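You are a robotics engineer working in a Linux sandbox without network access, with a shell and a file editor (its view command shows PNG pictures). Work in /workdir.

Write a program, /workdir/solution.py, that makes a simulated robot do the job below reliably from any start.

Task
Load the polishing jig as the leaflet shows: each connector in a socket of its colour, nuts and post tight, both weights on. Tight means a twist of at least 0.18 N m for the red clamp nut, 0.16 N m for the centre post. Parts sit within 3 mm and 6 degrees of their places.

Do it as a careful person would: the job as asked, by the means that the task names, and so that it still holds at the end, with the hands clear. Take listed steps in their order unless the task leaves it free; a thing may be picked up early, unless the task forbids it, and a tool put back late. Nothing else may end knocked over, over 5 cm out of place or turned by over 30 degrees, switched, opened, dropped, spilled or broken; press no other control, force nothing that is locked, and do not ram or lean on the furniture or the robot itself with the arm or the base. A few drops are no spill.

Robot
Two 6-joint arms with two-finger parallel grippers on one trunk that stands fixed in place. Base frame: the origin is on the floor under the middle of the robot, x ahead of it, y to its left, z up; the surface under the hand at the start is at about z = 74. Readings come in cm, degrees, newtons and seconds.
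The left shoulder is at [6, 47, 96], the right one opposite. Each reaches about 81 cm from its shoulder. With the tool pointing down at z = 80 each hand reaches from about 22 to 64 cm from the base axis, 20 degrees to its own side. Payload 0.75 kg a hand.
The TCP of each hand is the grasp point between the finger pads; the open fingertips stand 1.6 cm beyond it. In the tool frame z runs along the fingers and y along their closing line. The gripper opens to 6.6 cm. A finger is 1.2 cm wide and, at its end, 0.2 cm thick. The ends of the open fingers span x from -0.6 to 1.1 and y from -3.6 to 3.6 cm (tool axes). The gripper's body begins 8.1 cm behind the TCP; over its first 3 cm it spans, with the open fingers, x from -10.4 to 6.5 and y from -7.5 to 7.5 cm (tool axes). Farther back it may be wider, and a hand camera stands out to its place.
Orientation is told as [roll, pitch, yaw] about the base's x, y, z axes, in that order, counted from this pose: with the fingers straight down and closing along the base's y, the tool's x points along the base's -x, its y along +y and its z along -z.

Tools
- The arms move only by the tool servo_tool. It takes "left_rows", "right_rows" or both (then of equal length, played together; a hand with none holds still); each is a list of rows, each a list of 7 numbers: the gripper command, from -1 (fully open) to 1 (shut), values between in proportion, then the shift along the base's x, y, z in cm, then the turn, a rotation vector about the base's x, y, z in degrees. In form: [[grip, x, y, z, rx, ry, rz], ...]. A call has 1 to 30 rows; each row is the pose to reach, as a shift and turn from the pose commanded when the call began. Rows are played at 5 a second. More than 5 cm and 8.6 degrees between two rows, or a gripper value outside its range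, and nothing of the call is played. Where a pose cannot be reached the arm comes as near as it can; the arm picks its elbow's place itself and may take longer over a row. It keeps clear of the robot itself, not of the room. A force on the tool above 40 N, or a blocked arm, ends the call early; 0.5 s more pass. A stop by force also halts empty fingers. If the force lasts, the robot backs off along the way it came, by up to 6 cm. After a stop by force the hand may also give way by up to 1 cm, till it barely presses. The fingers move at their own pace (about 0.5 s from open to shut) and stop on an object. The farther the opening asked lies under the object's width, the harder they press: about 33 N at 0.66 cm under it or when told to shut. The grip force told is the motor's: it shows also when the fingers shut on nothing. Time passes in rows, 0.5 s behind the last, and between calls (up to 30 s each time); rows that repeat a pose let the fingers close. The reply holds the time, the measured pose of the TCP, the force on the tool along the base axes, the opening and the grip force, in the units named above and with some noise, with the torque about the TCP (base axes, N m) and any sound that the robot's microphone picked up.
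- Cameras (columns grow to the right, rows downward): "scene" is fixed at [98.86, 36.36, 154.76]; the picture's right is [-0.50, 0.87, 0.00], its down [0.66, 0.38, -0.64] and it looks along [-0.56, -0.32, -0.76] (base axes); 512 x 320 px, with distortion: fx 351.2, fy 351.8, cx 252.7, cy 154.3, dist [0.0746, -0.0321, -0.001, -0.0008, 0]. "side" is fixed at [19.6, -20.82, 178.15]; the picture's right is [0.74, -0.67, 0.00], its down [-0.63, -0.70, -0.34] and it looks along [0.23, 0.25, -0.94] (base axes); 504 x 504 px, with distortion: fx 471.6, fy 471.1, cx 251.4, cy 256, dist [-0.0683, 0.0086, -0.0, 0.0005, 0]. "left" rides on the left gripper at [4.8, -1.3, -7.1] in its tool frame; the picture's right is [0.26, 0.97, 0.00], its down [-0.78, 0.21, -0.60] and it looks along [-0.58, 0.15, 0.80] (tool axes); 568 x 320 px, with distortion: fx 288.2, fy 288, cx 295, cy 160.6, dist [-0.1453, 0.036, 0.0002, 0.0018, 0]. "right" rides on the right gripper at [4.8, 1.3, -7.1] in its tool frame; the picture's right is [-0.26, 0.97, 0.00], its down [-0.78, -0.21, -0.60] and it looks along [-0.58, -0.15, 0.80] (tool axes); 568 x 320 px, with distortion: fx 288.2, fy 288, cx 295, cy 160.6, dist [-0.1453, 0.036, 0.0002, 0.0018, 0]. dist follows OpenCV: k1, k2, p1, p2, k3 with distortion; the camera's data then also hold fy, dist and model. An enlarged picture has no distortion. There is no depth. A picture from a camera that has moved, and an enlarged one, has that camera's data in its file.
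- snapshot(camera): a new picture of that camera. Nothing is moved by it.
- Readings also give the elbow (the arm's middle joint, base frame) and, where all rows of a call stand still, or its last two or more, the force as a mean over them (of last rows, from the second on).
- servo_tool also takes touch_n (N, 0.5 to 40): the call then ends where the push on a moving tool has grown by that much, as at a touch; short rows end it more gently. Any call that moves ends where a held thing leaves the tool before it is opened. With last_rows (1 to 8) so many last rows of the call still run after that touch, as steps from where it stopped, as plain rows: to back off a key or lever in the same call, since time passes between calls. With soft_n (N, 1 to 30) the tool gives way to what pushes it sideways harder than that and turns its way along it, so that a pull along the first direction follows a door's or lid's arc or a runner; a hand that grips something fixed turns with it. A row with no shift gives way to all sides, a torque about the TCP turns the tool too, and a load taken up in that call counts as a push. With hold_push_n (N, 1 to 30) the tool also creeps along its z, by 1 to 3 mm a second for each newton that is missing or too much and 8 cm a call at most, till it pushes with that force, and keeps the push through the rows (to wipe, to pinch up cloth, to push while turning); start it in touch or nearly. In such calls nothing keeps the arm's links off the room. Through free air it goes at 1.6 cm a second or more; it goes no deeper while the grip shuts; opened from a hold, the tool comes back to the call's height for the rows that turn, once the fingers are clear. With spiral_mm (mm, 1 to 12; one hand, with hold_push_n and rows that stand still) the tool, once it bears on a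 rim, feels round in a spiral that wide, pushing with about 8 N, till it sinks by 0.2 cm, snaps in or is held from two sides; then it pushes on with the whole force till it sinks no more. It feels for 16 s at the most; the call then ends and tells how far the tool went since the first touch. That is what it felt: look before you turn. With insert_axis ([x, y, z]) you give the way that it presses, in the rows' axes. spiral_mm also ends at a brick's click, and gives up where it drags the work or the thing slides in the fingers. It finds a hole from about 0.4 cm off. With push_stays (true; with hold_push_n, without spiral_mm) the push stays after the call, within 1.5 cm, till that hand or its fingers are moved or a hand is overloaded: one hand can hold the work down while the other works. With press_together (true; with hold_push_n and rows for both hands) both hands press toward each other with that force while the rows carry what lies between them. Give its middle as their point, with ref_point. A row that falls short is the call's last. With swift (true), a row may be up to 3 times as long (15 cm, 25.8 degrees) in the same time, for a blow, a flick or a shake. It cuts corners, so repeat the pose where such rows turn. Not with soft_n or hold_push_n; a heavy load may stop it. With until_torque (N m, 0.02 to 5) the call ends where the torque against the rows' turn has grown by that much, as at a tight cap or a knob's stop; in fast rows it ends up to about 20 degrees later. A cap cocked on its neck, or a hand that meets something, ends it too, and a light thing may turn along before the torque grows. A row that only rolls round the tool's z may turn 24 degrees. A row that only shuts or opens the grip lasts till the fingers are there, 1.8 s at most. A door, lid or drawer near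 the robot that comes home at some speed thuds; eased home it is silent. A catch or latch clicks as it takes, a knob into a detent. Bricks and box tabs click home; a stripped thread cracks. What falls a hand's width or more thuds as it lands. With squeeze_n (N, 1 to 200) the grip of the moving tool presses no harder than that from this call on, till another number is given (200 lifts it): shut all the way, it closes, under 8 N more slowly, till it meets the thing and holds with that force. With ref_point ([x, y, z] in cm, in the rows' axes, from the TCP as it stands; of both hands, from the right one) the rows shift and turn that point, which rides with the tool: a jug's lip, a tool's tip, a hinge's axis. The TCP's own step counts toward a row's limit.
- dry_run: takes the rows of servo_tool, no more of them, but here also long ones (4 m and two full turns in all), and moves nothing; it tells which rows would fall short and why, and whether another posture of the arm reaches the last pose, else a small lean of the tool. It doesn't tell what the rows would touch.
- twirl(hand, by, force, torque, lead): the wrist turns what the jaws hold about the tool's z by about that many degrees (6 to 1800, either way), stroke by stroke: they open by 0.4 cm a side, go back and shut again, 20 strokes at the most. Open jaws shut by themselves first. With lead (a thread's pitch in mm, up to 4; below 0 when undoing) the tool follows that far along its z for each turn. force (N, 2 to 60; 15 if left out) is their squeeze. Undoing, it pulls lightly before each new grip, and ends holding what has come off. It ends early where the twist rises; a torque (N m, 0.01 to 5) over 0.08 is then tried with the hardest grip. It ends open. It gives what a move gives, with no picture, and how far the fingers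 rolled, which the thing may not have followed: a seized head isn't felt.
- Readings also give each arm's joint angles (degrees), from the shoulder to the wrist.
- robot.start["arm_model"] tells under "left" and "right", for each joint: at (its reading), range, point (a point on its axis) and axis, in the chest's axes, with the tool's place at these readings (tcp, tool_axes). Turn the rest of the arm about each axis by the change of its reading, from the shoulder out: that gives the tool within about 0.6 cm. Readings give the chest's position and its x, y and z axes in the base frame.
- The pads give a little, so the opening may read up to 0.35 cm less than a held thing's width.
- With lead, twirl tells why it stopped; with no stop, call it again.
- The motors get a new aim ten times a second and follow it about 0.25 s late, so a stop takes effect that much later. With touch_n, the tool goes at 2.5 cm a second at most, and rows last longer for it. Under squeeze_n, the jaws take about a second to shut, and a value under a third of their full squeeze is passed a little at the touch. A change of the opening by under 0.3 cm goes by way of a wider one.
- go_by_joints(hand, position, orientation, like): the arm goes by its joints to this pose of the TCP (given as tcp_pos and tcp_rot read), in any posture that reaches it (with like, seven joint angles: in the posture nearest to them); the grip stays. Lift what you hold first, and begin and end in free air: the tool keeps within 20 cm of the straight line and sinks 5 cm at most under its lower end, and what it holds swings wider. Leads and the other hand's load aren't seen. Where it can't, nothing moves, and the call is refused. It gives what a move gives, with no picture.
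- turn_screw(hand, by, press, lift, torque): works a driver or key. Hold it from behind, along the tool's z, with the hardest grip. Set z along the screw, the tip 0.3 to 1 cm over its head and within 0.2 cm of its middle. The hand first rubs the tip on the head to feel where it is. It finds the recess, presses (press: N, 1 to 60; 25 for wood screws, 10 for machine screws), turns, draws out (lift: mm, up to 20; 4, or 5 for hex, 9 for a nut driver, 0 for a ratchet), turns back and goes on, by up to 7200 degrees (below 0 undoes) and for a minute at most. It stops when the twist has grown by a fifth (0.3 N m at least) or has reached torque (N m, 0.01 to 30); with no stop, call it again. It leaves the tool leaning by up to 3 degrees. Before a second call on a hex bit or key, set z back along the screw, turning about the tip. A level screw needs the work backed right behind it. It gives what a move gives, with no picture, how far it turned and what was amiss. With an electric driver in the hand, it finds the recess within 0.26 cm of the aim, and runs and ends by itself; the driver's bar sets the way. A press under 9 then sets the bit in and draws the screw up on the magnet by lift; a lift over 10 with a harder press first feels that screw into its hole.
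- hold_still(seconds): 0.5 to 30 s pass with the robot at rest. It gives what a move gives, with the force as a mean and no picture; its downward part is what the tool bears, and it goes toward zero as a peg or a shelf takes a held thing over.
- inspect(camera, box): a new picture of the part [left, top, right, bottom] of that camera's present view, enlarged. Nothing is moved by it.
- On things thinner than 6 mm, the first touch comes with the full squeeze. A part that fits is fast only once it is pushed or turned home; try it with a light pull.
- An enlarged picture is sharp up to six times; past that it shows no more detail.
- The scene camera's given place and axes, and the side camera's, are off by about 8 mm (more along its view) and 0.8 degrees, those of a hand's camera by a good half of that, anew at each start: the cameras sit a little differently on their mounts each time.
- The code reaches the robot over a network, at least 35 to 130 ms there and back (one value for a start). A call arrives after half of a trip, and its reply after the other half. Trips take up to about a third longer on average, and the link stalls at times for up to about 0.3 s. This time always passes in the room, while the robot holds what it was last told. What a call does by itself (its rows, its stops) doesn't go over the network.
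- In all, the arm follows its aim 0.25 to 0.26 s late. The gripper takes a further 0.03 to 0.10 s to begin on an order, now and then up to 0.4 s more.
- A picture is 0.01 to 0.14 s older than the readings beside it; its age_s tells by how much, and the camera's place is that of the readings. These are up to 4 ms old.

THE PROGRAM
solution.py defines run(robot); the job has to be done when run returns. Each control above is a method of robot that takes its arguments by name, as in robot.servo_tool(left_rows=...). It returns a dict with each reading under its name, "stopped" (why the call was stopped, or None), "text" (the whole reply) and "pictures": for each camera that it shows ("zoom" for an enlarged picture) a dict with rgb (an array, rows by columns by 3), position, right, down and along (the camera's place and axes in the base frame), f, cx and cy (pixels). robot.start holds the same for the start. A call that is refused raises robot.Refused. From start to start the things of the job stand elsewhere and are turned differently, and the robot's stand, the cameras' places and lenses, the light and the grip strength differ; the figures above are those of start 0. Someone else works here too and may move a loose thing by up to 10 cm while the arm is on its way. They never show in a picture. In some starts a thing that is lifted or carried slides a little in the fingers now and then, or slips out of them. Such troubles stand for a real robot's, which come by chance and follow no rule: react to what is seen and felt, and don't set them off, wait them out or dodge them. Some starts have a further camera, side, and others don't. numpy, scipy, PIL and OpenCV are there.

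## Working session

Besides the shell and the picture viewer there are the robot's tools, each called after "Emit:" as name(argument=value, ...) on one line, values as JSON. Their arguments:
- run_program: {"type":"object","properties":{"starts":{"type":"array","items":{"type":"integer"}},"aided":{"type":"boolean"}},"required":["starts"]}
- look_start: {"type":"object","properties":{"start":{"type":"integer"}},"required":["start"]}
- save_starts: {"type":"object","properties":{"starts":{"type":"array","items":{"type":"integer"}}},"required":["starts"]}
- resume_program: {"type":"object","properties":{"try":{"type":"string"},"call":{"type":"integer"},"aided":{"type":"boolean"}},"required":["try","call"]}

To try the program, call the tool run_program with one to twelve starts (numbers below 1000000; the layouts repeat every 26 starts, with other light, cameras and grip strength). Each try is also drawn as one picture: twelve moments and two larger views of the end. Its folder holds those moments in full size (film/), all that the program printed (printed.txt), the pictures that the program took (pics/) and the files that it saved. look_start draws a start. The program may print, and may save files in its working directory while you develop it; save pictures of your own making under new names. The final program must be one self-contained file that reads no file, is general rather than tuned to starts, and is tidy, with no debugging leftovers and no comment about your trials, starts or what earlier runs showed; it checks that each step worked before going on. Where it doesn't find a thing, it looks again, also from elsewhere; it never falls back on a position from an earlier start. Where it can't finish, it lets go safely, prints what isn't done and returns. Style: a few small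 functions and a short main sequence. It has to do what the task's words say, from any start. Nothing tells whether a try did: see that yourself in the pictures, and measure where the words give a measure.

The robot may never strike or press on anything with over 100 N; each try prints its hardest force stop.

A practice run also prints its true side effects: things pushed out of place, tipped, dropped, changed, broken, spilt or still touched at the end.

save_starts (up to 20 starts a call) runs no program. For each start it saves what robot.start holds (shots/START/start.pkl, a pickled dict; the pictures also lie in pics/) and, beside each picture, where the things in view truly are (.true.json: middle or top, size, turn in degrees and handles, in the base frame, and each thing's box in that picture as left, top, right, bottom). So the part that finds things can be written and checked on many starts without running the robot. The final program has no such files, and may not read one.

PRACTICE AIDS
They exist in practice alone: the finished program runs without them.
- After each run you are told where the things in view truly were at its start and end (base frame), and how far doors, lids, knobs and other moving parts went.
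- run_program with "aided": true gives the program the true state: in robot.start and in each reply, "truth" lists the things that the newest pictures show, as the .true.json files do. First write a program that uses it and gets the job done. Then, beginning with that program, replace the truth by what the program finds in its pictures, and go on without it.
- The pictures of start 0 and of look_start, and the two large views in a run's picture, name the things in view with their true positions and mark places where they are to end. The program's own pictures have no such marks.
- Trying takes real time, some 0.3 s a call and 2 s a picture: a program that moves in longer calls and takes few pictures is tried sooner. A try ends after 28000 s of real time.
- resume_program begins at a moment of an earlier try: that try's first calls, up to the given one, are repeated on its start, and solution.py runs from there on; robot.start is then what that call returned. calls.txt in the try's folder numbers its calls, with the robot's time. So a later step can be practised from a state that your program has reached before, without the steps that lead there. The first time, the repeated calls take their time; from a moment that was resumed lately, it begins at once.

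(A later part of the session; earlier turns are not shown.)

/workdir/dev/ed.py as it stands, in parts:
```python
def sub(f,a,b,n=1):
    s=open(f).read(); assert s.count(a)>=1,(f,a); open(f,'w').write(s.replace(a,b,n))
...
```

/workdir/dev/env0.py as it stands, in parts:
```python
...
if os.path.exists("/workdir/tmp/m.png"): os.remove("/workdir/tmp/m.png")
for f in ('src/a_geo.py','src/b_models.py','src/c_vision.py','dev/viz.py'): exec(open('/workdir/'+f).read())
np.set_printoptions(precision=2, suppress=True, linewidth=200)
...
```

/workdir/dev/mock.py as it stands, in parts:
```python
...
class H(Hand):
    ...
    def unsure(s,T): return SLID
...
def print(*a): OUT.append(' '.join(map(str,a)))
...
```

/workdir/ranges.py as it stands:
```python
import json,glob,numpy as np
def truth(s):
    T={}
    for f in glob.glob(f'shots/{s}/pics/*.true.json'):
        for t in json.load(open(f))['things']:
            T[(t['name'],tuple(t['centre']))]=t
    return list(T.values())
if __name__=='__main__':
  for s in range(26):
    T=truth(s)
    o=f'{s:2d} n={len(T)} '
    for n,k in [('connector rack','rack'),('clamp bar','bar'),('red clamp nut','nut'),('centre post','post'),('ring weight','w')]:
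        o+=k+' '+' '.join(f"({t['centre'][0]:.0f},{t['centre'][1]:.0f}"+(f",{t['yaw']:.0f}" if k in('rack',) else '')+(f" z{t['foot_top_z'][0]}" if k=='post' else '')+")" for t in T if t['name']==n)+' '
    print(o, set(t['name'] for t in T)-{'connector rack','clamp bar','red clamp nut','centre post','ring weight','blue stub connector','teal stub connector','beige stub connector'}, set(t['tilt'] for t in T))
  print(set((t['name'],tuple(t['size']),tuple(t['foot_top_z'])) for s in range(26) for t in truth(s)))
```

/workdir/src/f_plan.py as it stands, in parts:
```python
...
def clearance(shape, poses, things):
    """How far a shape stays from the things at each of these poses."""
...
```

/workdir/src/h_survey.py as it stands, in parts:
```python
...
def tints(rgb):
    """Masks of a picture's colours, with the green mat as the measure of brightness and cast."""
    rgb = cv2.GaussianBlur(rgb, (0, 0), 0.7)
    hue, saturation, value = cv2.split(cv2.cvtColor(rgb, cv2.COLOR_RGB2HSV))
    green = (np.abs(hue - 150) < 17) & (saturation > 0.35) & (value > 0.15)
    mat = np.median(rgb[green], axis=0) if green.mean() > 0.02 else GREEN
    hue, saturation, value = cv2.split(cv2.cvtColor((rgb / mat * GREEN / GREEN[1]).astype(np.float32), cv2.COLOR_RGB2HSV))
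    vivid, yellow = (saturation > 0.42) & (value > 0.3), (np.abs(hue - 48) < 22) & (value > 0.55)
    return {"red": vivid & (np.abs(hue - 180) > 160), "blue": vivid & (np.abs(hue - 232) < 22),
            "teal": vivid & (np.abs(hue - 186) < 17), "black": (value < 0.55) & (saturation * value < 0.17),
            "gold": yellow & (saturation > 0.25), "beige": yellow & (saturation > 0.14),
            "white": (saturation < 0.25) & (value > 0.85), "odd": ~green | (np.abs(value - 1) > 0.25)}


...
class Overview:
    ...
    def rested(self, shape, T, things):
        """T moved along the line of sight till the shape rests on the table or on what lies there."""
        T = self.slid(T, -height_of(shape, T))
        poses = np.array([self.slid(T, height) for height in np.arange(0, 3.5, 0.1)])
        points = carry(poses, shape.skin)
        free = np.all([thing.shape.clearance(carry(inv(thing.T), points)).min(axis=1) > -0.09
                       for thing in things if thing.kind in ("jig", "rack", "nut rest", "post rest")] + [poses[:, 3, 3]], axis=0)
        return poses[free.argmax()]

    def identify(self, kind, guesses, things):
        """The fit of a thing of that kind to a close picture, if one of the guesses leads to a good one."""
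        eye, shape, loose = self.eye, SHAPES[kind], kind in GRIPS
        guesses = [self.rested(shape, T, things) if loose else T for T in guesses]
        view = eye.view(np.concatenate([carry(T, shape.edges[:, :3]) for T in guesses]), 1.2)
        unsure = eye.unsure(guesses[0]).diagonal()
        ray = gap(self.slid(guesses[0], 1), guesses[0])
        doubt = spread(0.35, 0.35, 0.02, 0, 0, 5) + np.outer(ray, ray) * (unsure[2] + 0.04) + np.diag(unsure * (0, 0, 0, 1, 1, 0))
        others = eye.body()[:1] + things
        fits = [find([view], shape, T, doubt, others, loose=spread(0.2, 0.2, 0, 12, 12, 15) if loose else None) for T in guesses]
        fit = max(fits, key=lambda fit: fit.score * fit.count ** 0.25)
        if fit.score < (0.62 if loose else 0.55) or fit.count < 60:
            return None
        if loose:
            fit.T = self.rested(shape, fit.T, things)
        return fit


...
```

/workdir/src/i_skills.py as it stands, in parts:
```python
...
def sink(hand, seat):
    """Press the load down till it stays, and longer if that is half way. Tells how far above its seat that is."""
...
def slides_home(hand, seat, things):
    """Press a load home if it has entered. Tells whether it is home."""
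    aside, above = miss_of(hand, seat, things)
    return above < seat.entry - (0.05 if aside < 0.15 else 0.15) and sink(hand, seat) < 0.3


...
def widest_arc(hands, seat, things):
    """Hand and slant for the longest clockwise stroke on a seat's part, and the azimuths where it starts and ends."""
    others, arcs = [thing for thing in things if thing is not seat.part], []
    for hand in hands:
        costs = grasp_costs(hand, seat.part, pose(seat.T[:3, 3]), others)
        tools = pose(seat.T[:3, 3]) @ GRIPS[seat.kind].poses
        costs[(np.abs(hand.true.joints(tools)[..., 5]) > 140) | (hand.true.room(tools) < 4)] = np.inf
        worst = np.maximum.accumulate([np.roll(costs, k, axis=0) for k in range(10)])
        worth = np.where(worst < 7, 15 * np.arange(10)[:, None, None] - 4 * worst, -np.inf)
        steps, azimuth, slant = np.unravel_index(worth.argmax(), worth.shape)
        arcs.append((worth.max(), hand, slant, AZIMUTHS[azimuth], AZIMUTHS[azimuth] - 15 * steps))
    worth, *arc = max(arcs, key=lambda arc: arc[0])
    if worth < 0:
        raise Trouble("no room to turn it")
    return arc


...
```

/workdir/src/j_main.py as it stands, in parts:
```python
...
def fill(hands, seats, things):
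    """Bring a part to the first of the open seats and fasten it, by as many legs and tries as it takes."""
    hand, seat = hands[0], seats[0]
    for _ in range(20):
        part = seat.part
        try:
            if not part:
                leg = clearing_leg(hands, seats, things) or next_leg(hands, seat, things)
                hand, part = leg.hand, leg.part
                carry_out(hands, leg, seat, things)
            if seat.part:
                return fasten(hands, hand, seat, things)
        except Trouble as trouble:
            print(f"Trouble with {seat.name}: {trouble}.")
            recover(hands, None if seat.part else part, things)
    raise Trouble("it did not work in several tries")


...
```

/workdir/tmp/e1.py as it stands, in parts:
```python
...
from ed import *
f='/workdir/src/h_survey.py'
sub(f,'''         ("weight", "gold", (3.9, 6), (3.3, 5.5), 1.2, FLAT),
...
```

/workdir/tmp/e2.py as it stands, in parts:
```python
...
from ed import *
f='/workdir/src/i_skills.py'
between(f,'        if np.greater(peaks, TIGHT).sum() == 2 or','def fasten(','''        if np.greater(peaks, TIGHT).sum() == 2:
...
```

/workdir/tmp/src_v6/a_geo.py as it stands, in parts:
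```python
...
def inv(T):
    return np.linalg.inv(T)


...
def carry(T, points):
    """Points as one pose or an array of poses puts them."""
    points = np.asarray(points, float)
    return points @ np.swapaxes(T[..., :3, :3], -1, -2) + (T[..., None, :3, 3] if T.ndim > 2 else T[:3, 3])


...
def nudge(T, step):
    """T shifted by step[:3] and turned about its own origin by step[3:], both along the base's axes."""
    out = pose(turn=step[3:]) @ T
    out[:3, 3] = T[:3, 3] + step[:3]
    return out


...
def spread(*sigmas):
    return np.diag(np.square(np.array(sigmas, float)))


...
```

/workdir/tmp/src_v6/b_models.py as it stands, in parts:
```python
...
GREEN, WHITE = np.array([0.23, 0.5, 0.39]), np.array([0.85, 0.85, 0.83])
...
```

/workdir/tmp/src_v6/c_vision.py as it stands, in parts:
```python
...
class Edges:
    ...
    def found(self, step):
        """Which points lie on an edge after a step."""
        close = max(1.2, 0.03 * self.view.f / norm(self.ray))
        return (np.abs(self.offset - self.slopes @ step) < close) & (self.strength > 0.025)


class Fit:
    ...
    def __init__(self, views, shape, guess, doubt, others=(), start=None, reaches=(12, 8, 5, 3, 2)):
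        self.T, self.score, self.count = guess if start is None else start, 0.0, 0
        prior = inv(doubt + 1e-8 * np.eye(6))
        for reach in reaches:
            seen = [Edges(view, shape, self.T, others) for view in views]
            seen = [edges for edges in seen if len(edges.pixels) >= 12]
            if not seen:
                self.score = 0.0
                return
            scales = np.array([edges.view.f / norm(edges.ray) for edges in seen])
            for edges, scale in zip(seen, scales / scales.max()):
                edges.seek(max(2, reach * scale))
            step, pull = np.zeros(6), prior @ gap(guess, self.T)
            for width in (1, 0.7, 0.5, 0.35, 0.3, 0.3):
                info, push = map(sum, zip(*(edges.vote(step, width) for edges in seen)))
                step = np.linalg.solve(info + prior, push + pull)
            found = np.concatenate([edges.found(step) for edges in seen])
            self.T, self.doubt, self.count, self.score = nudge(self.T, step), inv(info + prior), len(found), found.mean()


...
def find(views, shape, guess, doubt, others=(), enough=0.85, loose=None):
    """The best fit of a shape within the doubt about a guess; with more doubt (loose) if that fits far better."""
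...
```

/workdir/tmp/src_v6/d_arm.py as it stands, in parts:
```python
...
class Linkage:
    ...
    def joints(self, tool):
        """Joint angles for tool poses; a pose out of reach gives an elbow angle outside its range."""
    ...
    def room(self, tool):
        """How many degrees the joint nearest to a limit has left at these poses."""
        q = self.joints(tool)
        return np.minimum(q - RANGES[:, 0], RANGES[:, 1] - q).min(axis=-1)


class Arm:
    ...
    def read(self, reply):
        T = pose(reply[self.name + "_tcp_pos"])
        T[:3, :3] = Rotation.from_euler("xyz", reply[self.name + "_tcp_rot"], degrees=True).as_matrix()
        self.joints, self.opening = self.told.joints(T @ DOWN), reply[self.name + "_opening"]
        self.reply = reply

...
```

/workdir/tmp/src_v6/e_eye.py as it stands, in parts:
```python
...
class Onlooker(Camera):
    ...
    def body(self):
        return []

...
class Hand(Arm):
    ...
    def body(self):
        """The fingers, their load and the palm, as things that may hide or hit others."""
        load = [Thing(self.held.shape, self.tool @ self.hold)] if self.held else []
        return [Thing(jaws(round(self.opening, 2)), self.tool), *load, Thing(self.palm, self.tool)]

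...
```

```bash
cd /workdir && cp -r src tmp/src_v7 && cat dev/ed.py && python3 - <<'E'
exec(open('dev/ed.py').read())
sub('i_skills','''    return above < seat.entry - (0.05 if aside < 0.15 else 0.15) and sink(hand, seat) < 0.3''',
'''    return above < seat.entry + np.interp(aside, (0.05, 0.2), (0.08, -0.15)) and sink(hand, seat) < 0.3''')
sub('i_skills','''"""Press a load home if it has entered. Tells whether it is home."""''','''"""Press a load home if it has entered or stands right over its seat. Tells whether it is home."""''')
sub('i_skills','''        costs[(np.abs(hand.true.joints(tools)[..., 5]) > 140) | (hand.true.room(tools) < 4)] = np.inf
''','''        *_, bend, roll = np.moveaxis(hand.true.joints(tools), -1, 0)
        costs[(bend < 18) | (np.abs(roll) > 140) | (hand.true.room(tools) < 2.5)] = np.inf
''')
sub('c_vision','''            self.T, self.doubt, self.count, self.score = nudge(self.T, step), inv(info + prior), len(found), found.mean()
''','''            self.T, self.doubt = nudge(self.T, step), inv(info + prior)
            self.count, self.score = len(found), found.mean()
''')
sub('h_survey','''    hue, saturation, value = cv2.split(cv2.cvtColor((rgb / mat * GREEN / GREEN[1]).astype(np.float32), cv2.COLOR_RGB2HSV))
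''','''    rgb = (rgb / mat * GREEN / GREEN[1]).astype(np.float32)
    hue, saturation, value = cv2.split(cv2.cvtColor(rgb, cv2.COLOR_RGB2HSV))
''')
sub('h_survey','''        points = carry(poses, shape.skin)
        free = np.all([thing.shape.clearance(carry(inv(thing.T), points)).min(axis=1) > -0.09
                       for thing in things if thing.kind in ("jig", "rack", "nut rest", "post rest")] + [poses[:, 3, 3]], axis=0)
''','''        points, free = carry(poses, shape.skin), np.ones(len(poses), bool)
        for thing in things:
            if thing.kind in ("jig", "rack", "nut rest", "post rest"):
                free &= thing.shape.clearance(carry(inv(thing.T), points)).min(axis=1) > -0.09
''')
sub('h_survey','''        doubt = spread(0.35, 0.35, 0.02, 0, 0, 5) + np.outer(ray, ray) * (unsure[2] + 0.04) + np.diag(unsure * (0, 0, 0, 1, 1, 0))
        others = eye.body()[:1] + things
        fits = [find([view], shape, T, doubt, others, loose=spread(0.2, 0.2, 0, 12, 12, 15) if loose else None) for T in guesses]
''','''        doubt = spread(0.35, 0.35, 0.02, *np.sqrt(unsure[3:5]), 5) + np.outer(ray, ray) * (unsure[2] + 0.04)
        others, askew = eye.body()[:1] + things, spread(0.2, 0.2, 0, 12, 12, 15) if loose else None
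        fits = [find([view], shape, T, doubt, others, loose=askew) for T in guesses]
''')
sub('j_main','''    except Trouble as trouble:
        print(f"Stopped:''','''    except Exception as trouble:
        print(f"Stopped:''')
E
awk 'length>120{print FILENAME": "FNR": "length}' src/*.py; diff -r tmp/src_v7 src | head -100; cat dev/mock.py | head -120
```

```text
def sub(f,a,b,n=1):
    s=open(f).read(); assert s.count(a)>=1,(f,a); open(f,'w').write(s.replace(a,b,n))
def between(f,a,b,new):
    s=open(f).read(); i=s.index(a); j=s.index(b,i) if b else len(s); open(f,'w').write(s[:i]+new+s[j:])
src/c_vision.py: 155: 121
src/h_survey.py: 33: 122
src/h_survey.py: 137: 129
src/h_survey.py: 147: 130
src/h_survey.py: 149: 129
exec(open('/workdir/dev/env.py').read())
from ranges import truth as _truth
JIGS=[(51,2),(51,2),(51,7),(56,2),(51,-8),(51,2),(51,-3),(51,-8),(51,2),(51,-8),(51,2),(51,-8),(56,7),(56,-3),(51,2),(56,-8),(51,-8),(56,-3),(51,-3),(51,2),(51,2),(51,-8),(51,-3),(56,2),(56,-3),(51,2)]
KIND={'clamp bar':'bar','red clamp nut':'nut','centre post':'post','ring weight':'weight','blue stub connector':'blue','teal stub connector':'teal','beige stub connector':'beige'}
LEAF={0: (69.2, 6.4, 1.9), 1: (68.5, 1.6, -1.8), 2: (67.3, 3.0, -1.1), 3: (71.3, -5.8, 8.8), 4: (65.7, 1.6, -1.4), 5: (67.1, 5.0, -0.5), 6: (70.6, -2.8, 0.1), 7: (71.2, 1.6, 0.6), 8: (69.6, 1.7, 4.2), 9: (69.7, -7.4, -3.0), 10: (69.5, 7.6, -2.3), 11: (69.5, -5.2, -0.7), 12: (74.5, 4.4, 2.1), 13: (73.8, -15.9, 2.3), 14: (70.8, -0.7, 2.0), 15: (74.3, -7.8, 0.0), 16: (67.0, -2.7, 1.0), 17: (74.6, -4.5, 2.0), 18: (69.5, -2.6, -0.1), 19: (70.1, 1.2, -2.2), 20: (68.8, 3.8, 0.2), 21: (67.3, -14.2, -8.8), 22: (68.1, 2.4, -1.1), 23: (72.2, 6.6, 1.1), 24: (75.5, -4.5, 1.4), 25: (69.8, 3.1, 1.4)}
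def layout(s):
    jx,jy=JIGS[s]; jig=Thing(SHAPES['jig'],pose((jx,jy,PLATE_TOP)),'jig'); mk=lambda k,x,y,a=0:Thing(SHAPES[k],pose((x,y,TABLE))@spin(2,a),k)
    th=[STAND,jig,mk('leaflet',*LEAF[s]),mk('nut rest',jx-6.5,jy-23.5,90),mk('post rest',jx+1.5,jy-16.5)]; seen=[]
    for t in _truth(s):
        if t['name'] in KIND and all(norm(np.array(t['centre'])-c)>.5 for c in seen):
            seen.append(np.array(t['centre'])); k=KIND[t['name']]; sh=SHAPES[k]
            th.append(Thing(sh,pose(t['centre'])@spin(2,t['yaw'])@spin(1,t['tilt'])@pose(-(sh.low+sh.high)/2),k))
    C=[t for t in th if t.kind in PLASTIC]; rack=mk('rack',*np.mean([c.T[:2,3] for c in C],0),heading_of(C[0].T[:,0])); th.append(rack)
    for c in C: c.rest_on(rack)
    return th,jig
OUT=[]
class H(Hand):
    def __init__(s,side):
        s.onlooker=Thing(None,pose((99,36,155))); s.side=side; s.name='LR'[side>0]; s.true=s.told=Linkage(side); s.palm=palm_shape(side); s.joints=s.true.joints(parking(s)); s.opening=OPEN; s.held=None; s.hold=np.eye(4); s.width=0; s.shut=False
        s.mount=pose((4.8,1.3*side,-7.1)); s.mount[:3,:3]=Rotation.from_matrix(np.c_[(-.26*side,.97,0),(-.78,-.21*side,-.6),(-.58,-.15*side,.8)]).as_matrix()
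        s.camera=Camera.__new__(Camera); s.camera.lens=np.array([[288.,0,295],[0,288,160],[0,0,1]]); s.camera.dist=np.zeros(5); s.camera.size=np.array([568,320]); s.target=None
    def follow(s,path):
        path=np.array(path); r=np.minimum(path-RANGES[:,0],RANGES[:,1]-path).min()
        fn=sys._getframe(2).f_code.co_name
        if r<-.5: OUT.append(f'[limit{r:.0f} {fn}]')
        others=[t for t in TH if t is not s.held and t is not s.target]; tools=s.true.tool(path)
        for nm,sh in (('f',jaws(round(s.opening,2))),('p',s.palm)):
            c=clearance(sh,tools,others).min()
            if c<0: OUT.append(f'[{nm}{c:.1f} {fn} {min(others,key=lambda t:clearance(sh,tools,[t]).min()).kind}]')
        s.joints=path[-1]
    def swing(s,j): s.joints=j
    def spot(s,thing,*a): return True
    def sight(s,thing,*a): return thing
    def feel(s,*a): s.held.T=s.tool@s.hold
    def holds(s): return True
    def unsure(s,T): return SLID
    def tap(s,d): pass
def set_jaws(h,o): h.opening=o if o else min(h.width,5.6)
def settle(h,goal,*a): h.follow([h.true.joints(goal)])
def sight_jig(*a): return True
def gauge(h,seat,th): seat.part.T=seat.T; return 0
def slides_home(h,seat,th): settle(h,seat.T@inv(h.hold)); return True
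def miss_of(h,seat,th): h.feel(); return 0,0
def orbit(hand,part,start,angle,pace=6):
    c=pose(part.T[:3,3]); hand.follow(hand.true.joints(c@spin(2,np.linspace(0,angle,8))@inv(c)@start)); return .4 if abs(angle)<16 and pace==6 and 0 else 0
def screw(hand,seat,slant,first,last,things):
    part=seat.part; hand.target=part; grasp=lambda azimuth: pose(part.T[:3,3])@spin(2,azimuth)@GRIPS[part.kind].poses[0,slant]
    OUT.append(f'~{hand.name}{first-last}'); set_jaws(hand,gape(GRIPS[part.kind].widths[0])); approach(hand,lambda:grasp(first)@BACK,seat.base,things); glide(hand,grasp(first)); orbit(hand,part,grasp(first),last-first); orbit(hand,part,grasp(last),first-last); glide(hand,hand.tool@BACK)
_pick,_sd,_leg,_cl=pick,set_down,next_leg,clearing_leg
def clearing_leg(hands,seats,things):
    r=_cl(hands,seats,things)
    if r: OUT.append('!'); return next_leg(hands,seats[0],things,r)
def next_leg(hands,seat,things,r=None):
    r=r or _leg(hands,seat,things); h,g,E,p=r.hand,r.grip,r.end,r.part; o=[t for t in things if t is not p]
    if r.mark: global LAST; LAST=r; OUT.append(f'HAUL {r.mark.kind} {gap(r.end,r.mark.T)[:2]} {p.kind} {h.name} az{AZIMUTHS[g[0]]} sl{SLANTS[g[1]]} {r.cost:.1f} {(r.mark.T-p.T)[:2,3]}'); h.target=p; return r
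    OUT.append(f"{p.kind[:2]}:{h.name}{SLANTS[g[1]]}{'s'*(abs(GRIPS[p.kind].skews[g[0]])//15)}/{grasp_costs(h,p,p.T,o)[g]:.0f}+{grasp_costs(h,p,E,o)[GRIPS[p.kind].square[g[0]],g[1]]:.0f}"+('>' if E[2,3]<PLATE_TOP-.1 or norm(gap(E,seat.T)[:3])>.1 else '')); h.target=p; h.width=GRIPS[p.kind].widths[g[0]]; return r
def set_down(h,E,th):
    p=h.held; _sd(h,E,th); p.T=resting(p,carry(E,GRIPS[p.kind].point),heading_of(E[:,2]),GRIPS[p.kind].lying) if tilt_of(E)>95 else E
def recover(hands,part,things):
    if sys._getframe(1).f_code.co_name!='carry_out': raise Trouble('x')
    if LAST.mark.kind=='hook': part.T=pose(gap(LAST.end,LAST.mark.T)[:3])@part.T
    part.T=raised(part.T,-height_of(part.shape,part.T))
    for h in hands:
        if h.tool[2,3]<TABLE+20: glide(h,h.tool@BACK)
    park(hands,things)
_p=print
def print(*a): OUT.append(' '.join(map(str,a)))
if __name__=='__main__':
  for s in eval(sys.argv[1]):
    TH,jig=layout(s); hands=[H(-1),H(1)]; OUT.clear(); t0=time.process_time()
    SE=seats_of(jig)
    for k,seat in enumerate(SE):
        try: fill(hands,SE[k:],TH)
        except Trouble:
            p=next(t for t in TH if t.kind==seat.kind and t.base is not jig) if not seat.part else seat.part
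            p.rest_on(jig); p.T=seat.T
            for h in hands: h.held=None; h.joints=h.true.joints(parking(h))
    _p(s,JIGS[s],*OUT,f'cpu {time.process_time()-t0:.0f}',flush=True)Traceback (most recent call last):
  File "<stdin>", line 2, in <module>
  File "<string>", line 2, in sub
FileNotFoundError: [Errno 2] No such file or directory: 'i_skills'
```

```bash
cd /workdir && python3 - <<'E'
exec(open('dev/ed.py').read())
_s=sub
def sub(f,a,b): _s(f'src/{f}.py',a,b)
sub('i_skills','''    return above < seat.entry - (0.05 if aside < 0.15 else 0.15) and sink(hand, seat) < 0.3''',
'''    return above < seat.entry + np.interp(aside, (0.05, 0.2), (0.08, -0.15)) and sink(hand, seat) < 0.3''')
sub('i_skills','''"""Press a load home if it has entered. Tells whether it is home."""''','''"""Press a load home if it has entered or stands right over its seat. Tells whether it is home."""''')
sub('i_skills','''        costs[(np.abs(hand.true.joints(tools)[..., 5]) > 140) | (hand.true.room(tools) < 4)] = np.inf
''','''        *_, bend, roll = np.moveaxis(hand.true.joints(tools), -1, 0)
        costs[(bend < 18) | (np.abs(roll) > 140) | (hand.true.room(tools) < 2.5)] = np.inf
''')
sub('c_vision','''            self.T, self.doubt, self.count, self.score = nudge(self.T, step), inv(info + prior), len(found), found.mean()
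''','''            self.T, self.doubt = nudge(self.T, step), inv(info + prior)
            self.count, self.score = len(found), found.mean()
''')
sub('h_survey','''    hue, saturation, value = cv2.split(cv2.cvtColor((rgb / mat * GREEN / GREEN[1]).astype(np.float32), cv2.COLOR_RGB2HSV))
''','''    rgb = (rgb / mat * GREEN / GREEN[1]).astype(np.float32)
    hue, saturation, value = cv2.split(cv2.cvtColor(rgb, cv2.COLOR_RGB2HSV))
''')
sub('h_survey','''        points = carry(poses, shape.skin)
        free = np.all([thing.shape.clearance(carry(inv(thing.T), points)).min(axis=1) > -0.09
                       for thing in things if thing.kind in ("jig", "rack", "nut rest", "post rest")] + [poses[:, 3, 3]], axis=0)
''','''        points, free = carry(poses, shape.skin), np.ones(len(poses), bool)
        for thing in things:
            if thing.kind in ("jig", "rack", "nut rest", "post rest"):
                free &= thing.shape.clearance(carry(inv(thing.T), points)).min(axis=1) > -0.09
''')
sub('h_survey','''        doubt = spread(0.35, 0.35, 0.02, 0, 0, 5) + np.outer(ray, ray) * (unsure[2] + 0.04) + np.diag(unsure * (0, 0, 0, 1, 1, 0))
        others = eye.body()[:1] + things
        fits = [find([view], shape, T, doubt, others, loose=spread(0.2, 0.2, 0, 12, 12, 15) if loose else None) for T in guesses]
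''','''        doubt = spread(0.35, 0.35, 0.02, *np.sqrt(unsure[3:5]), 5) + np.outer(ray, ray) * (unsure[2] + 0.04)
        others, askew = eye.body()[:1] + things, spread(0.2, 0.2, 0, 12, 12, 15) if loose else None
        fits = [find([view], shape, T, doubt, others, loose=askew) for T in guesses]
''')
sub('j_main','''    except Trouble as trouble:
        print(f"Stopped:''','''    except Exception as trouble:
        print(f"Stopped:''')
E
awk 'length>120{print FILENAME": "FNR": "length}' src/*.py; diff -r tmp/src_v7 src | head -100; (OMP_NUM_THREADS=1 python3 dev/mock.py '[3,15]' & OMP_NUM_THREADS=1 python3 dev/mock.py '[12,17]'; wait)
```

```text
diff -r tmp/src_v7/c_vision.py src/c_vision.py
155c155,156
<             self.T, self.doubt, self.count, self.score = nudge(self.T, step), inv(info + prior), len(found), found.mean()
---
>             self.T, self.doubt = nudge(self.T, step), inv(info + prior)
>             self.count, self.score = len(found), found.mean()
diff -r tmp/src_v7/h_survey.py src/h_survey.py
33c33,34
<     hue, saturation, value = cv2.split(cv2.cvtColor((rgb / mat * GREEN / GREEN[1]).astype(np.float32), cv2.COLOR_RGB2HSV))
---
>     rgb = (rgb / mat * GREEN / GREEN[1]).astype(np.float32)
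>     hue, saturation, value = cv2.split(cv2.cvtColor(rgb, cv2.COLOR_RGB2HSV))
135,137c136,139
<         points = carry(poses, shape.skin)
<         free = np.all([thing.shape.clearance(carry(inv(thing.T), points)).min(axis=1) > -0.09
<                        for thing in things if thing.kind in ("jig", "rack", "nut rest", "post rest")] + [poses[:, 3, 3]], axis=0)
---
>         points, free = carry(poses, shape.skin), np.ones(len(poses), bool)
>         for thing in things:
>             if thing.kind in ("jig", "rack", "nut rest", "post rest"):
>                 free &= thing.shape.clearance(carry(inv(thing.T), points)).min(axis=1) > -0.09
147,149c149,151
<         doubt = spread(0.35, 0.35, 0.02, 0, 0, 5) + np.outer(ray, ray) * (unsure[2] + 0.04) + np.diag(unsure * (0, 0, 0, 1, 1, 0))
<         others = eye.body()[:1] + things
<         fits = [find([view], shape, T, doubt, others, loose=spread(0.2, 0.2, 0, 12, 12, 15) if loose else None) for T in guesses]
---
>         doubt = spread(0.35, 0.35, 0.02, *np.sqrt(unsure[3:5]), 5) + np.outer(ray, ray) * (unsure[2] + 0.04)
>         others, askew = eye.body()[:1] + things, spread(0.2, 0.2, 0, 12, 12, 15) if loose else None
>         fits = [find([view], shape, T, doubt, others, loose=askew) for T in guesses]
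diff -r tmp/src_v7/i_skills.py src/i_skills.py
174c174
<     """Press a load home if it has entered. Tells whether it is home."""
---
>     """Press a load home if it has entered or stands right over its seat. Tells whether it is home."""
176c176
<     return above < seat.entry - (0.05 if aside < 0.15 else 0.15) and sink(hand, seat) < 0.3
---
>     return above < seat.entry + np.interp(aside, (0.05, 0.2), (0.08, -0.15)) and sink(hand, seat) < 0.3
262c262,263
<         costs[(np.abs(hand.true.joints(tools)[..., 5]) > 140) | (hand.true.room(tools) < 4)] = np.inf
---
>         *_, bend, roll = np.moveaxis(hand.true.joints(tools), -1, 0)
>         costs[(bend < 18) | (np.abs(roll) > 140) | (hand.true.room(tools) < 2.5)] = np.inf
diff -r tmp/src_v7/j_main.py src/j_main.py
122c122
<     except Trouble as trouble:
---
>     except Exception as trouble:
3 (56, 2) bl:L50/1+6 bl:L40/1+3 be:L30/0+2 be:L25/0+1 te:L30/0+1 te:L40/1+3 ba:L50/5+9 ba:L25/2+2 ba:L35/1+2 nu:L45/1+3 ~L60 nu:R45/2+3 ~L120 nu:R35/2+2 ~R90 po:R45/1+2 ~L90 we:R40/1+1 we:R40/1+3 cpu 44
12 (56, 7) bl:L45/1+3 bl:L25/1+2 be:L20/0+1 be:L20/0+1 te:L25/0+1 te:L30/0+2 ba:L35/2+4 ba:L25/0+2 ba:L35s/3+1 nu:L35/1+2 ~L75 nu:L45/3+2 ~L135 nu:R45/1+3 ~L105 po:R30/1+0> po:L30/1+1 ~L105 we:L25/0+1 we:R45/2+5 cpu 49
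15 (56, -8) ! HAUL hook [ 2.93 -8.51] bar R az105 sl40 13.9 [ 0.62 -1.8 ] [f-0.2 carry_out weight] [f-0.1 recover weight] bl:L10/0+0> bl:R30/0+1 bl:L15/0+0> bl:R40/1+3 be:L50/3+4 be:L40/2+3 te:L50/1+4 te:L15/0+0> te:R20/0+1 ba:R35/2+3 ba:R25/1+1 ba:R40/6+3 nu:R35/1+1 ~R90 nu:R35/2+1 ~R120 nu:L40/3+1> nu:R20/0+1 ~R135 po:R25/0+1 ~R135 we:R25/0+1 we:R30/2+2 cpu 64
17 (56, -3) bl:L10/0+0> bl:R35/1+2 bl:L40/4+4 be:L35/1+3 be:L30/1+2 te:L40/1+2 te:L15/0+0> te:R30/1+2 ba:L15/0+1> ba:R45/3+6 ba:L35/2+3 ba:L40s/3+8 nu:R45/1+2 ~R75 nu:R35/2+2 ~L90 nu:R-140/2+3> nu:L45/2+4 ~R120 po:R35/1+1 ~R90 we:R30/0+1 we:R35/1+2 cpu 83
```

```bash
cd /workdir && cat src/*.py > solution.py && python3 -m py_compile solution.py && grep -n "open(\|pickle\|truth\|import " solution.py; wc solution.py; cp solution.py tmp/final_a.py
```

```text
5:from collections import namedtuple
6:from contextlib import suppress
7:from functools import cache
8:from itertools import product
10:import cv2
11:import numpy as np
12:from scipy.spatial import ConvexHull, cKDTree
13:from scipy.spatial.transform import Rotation
 1899 11765 91750 solution.py
```

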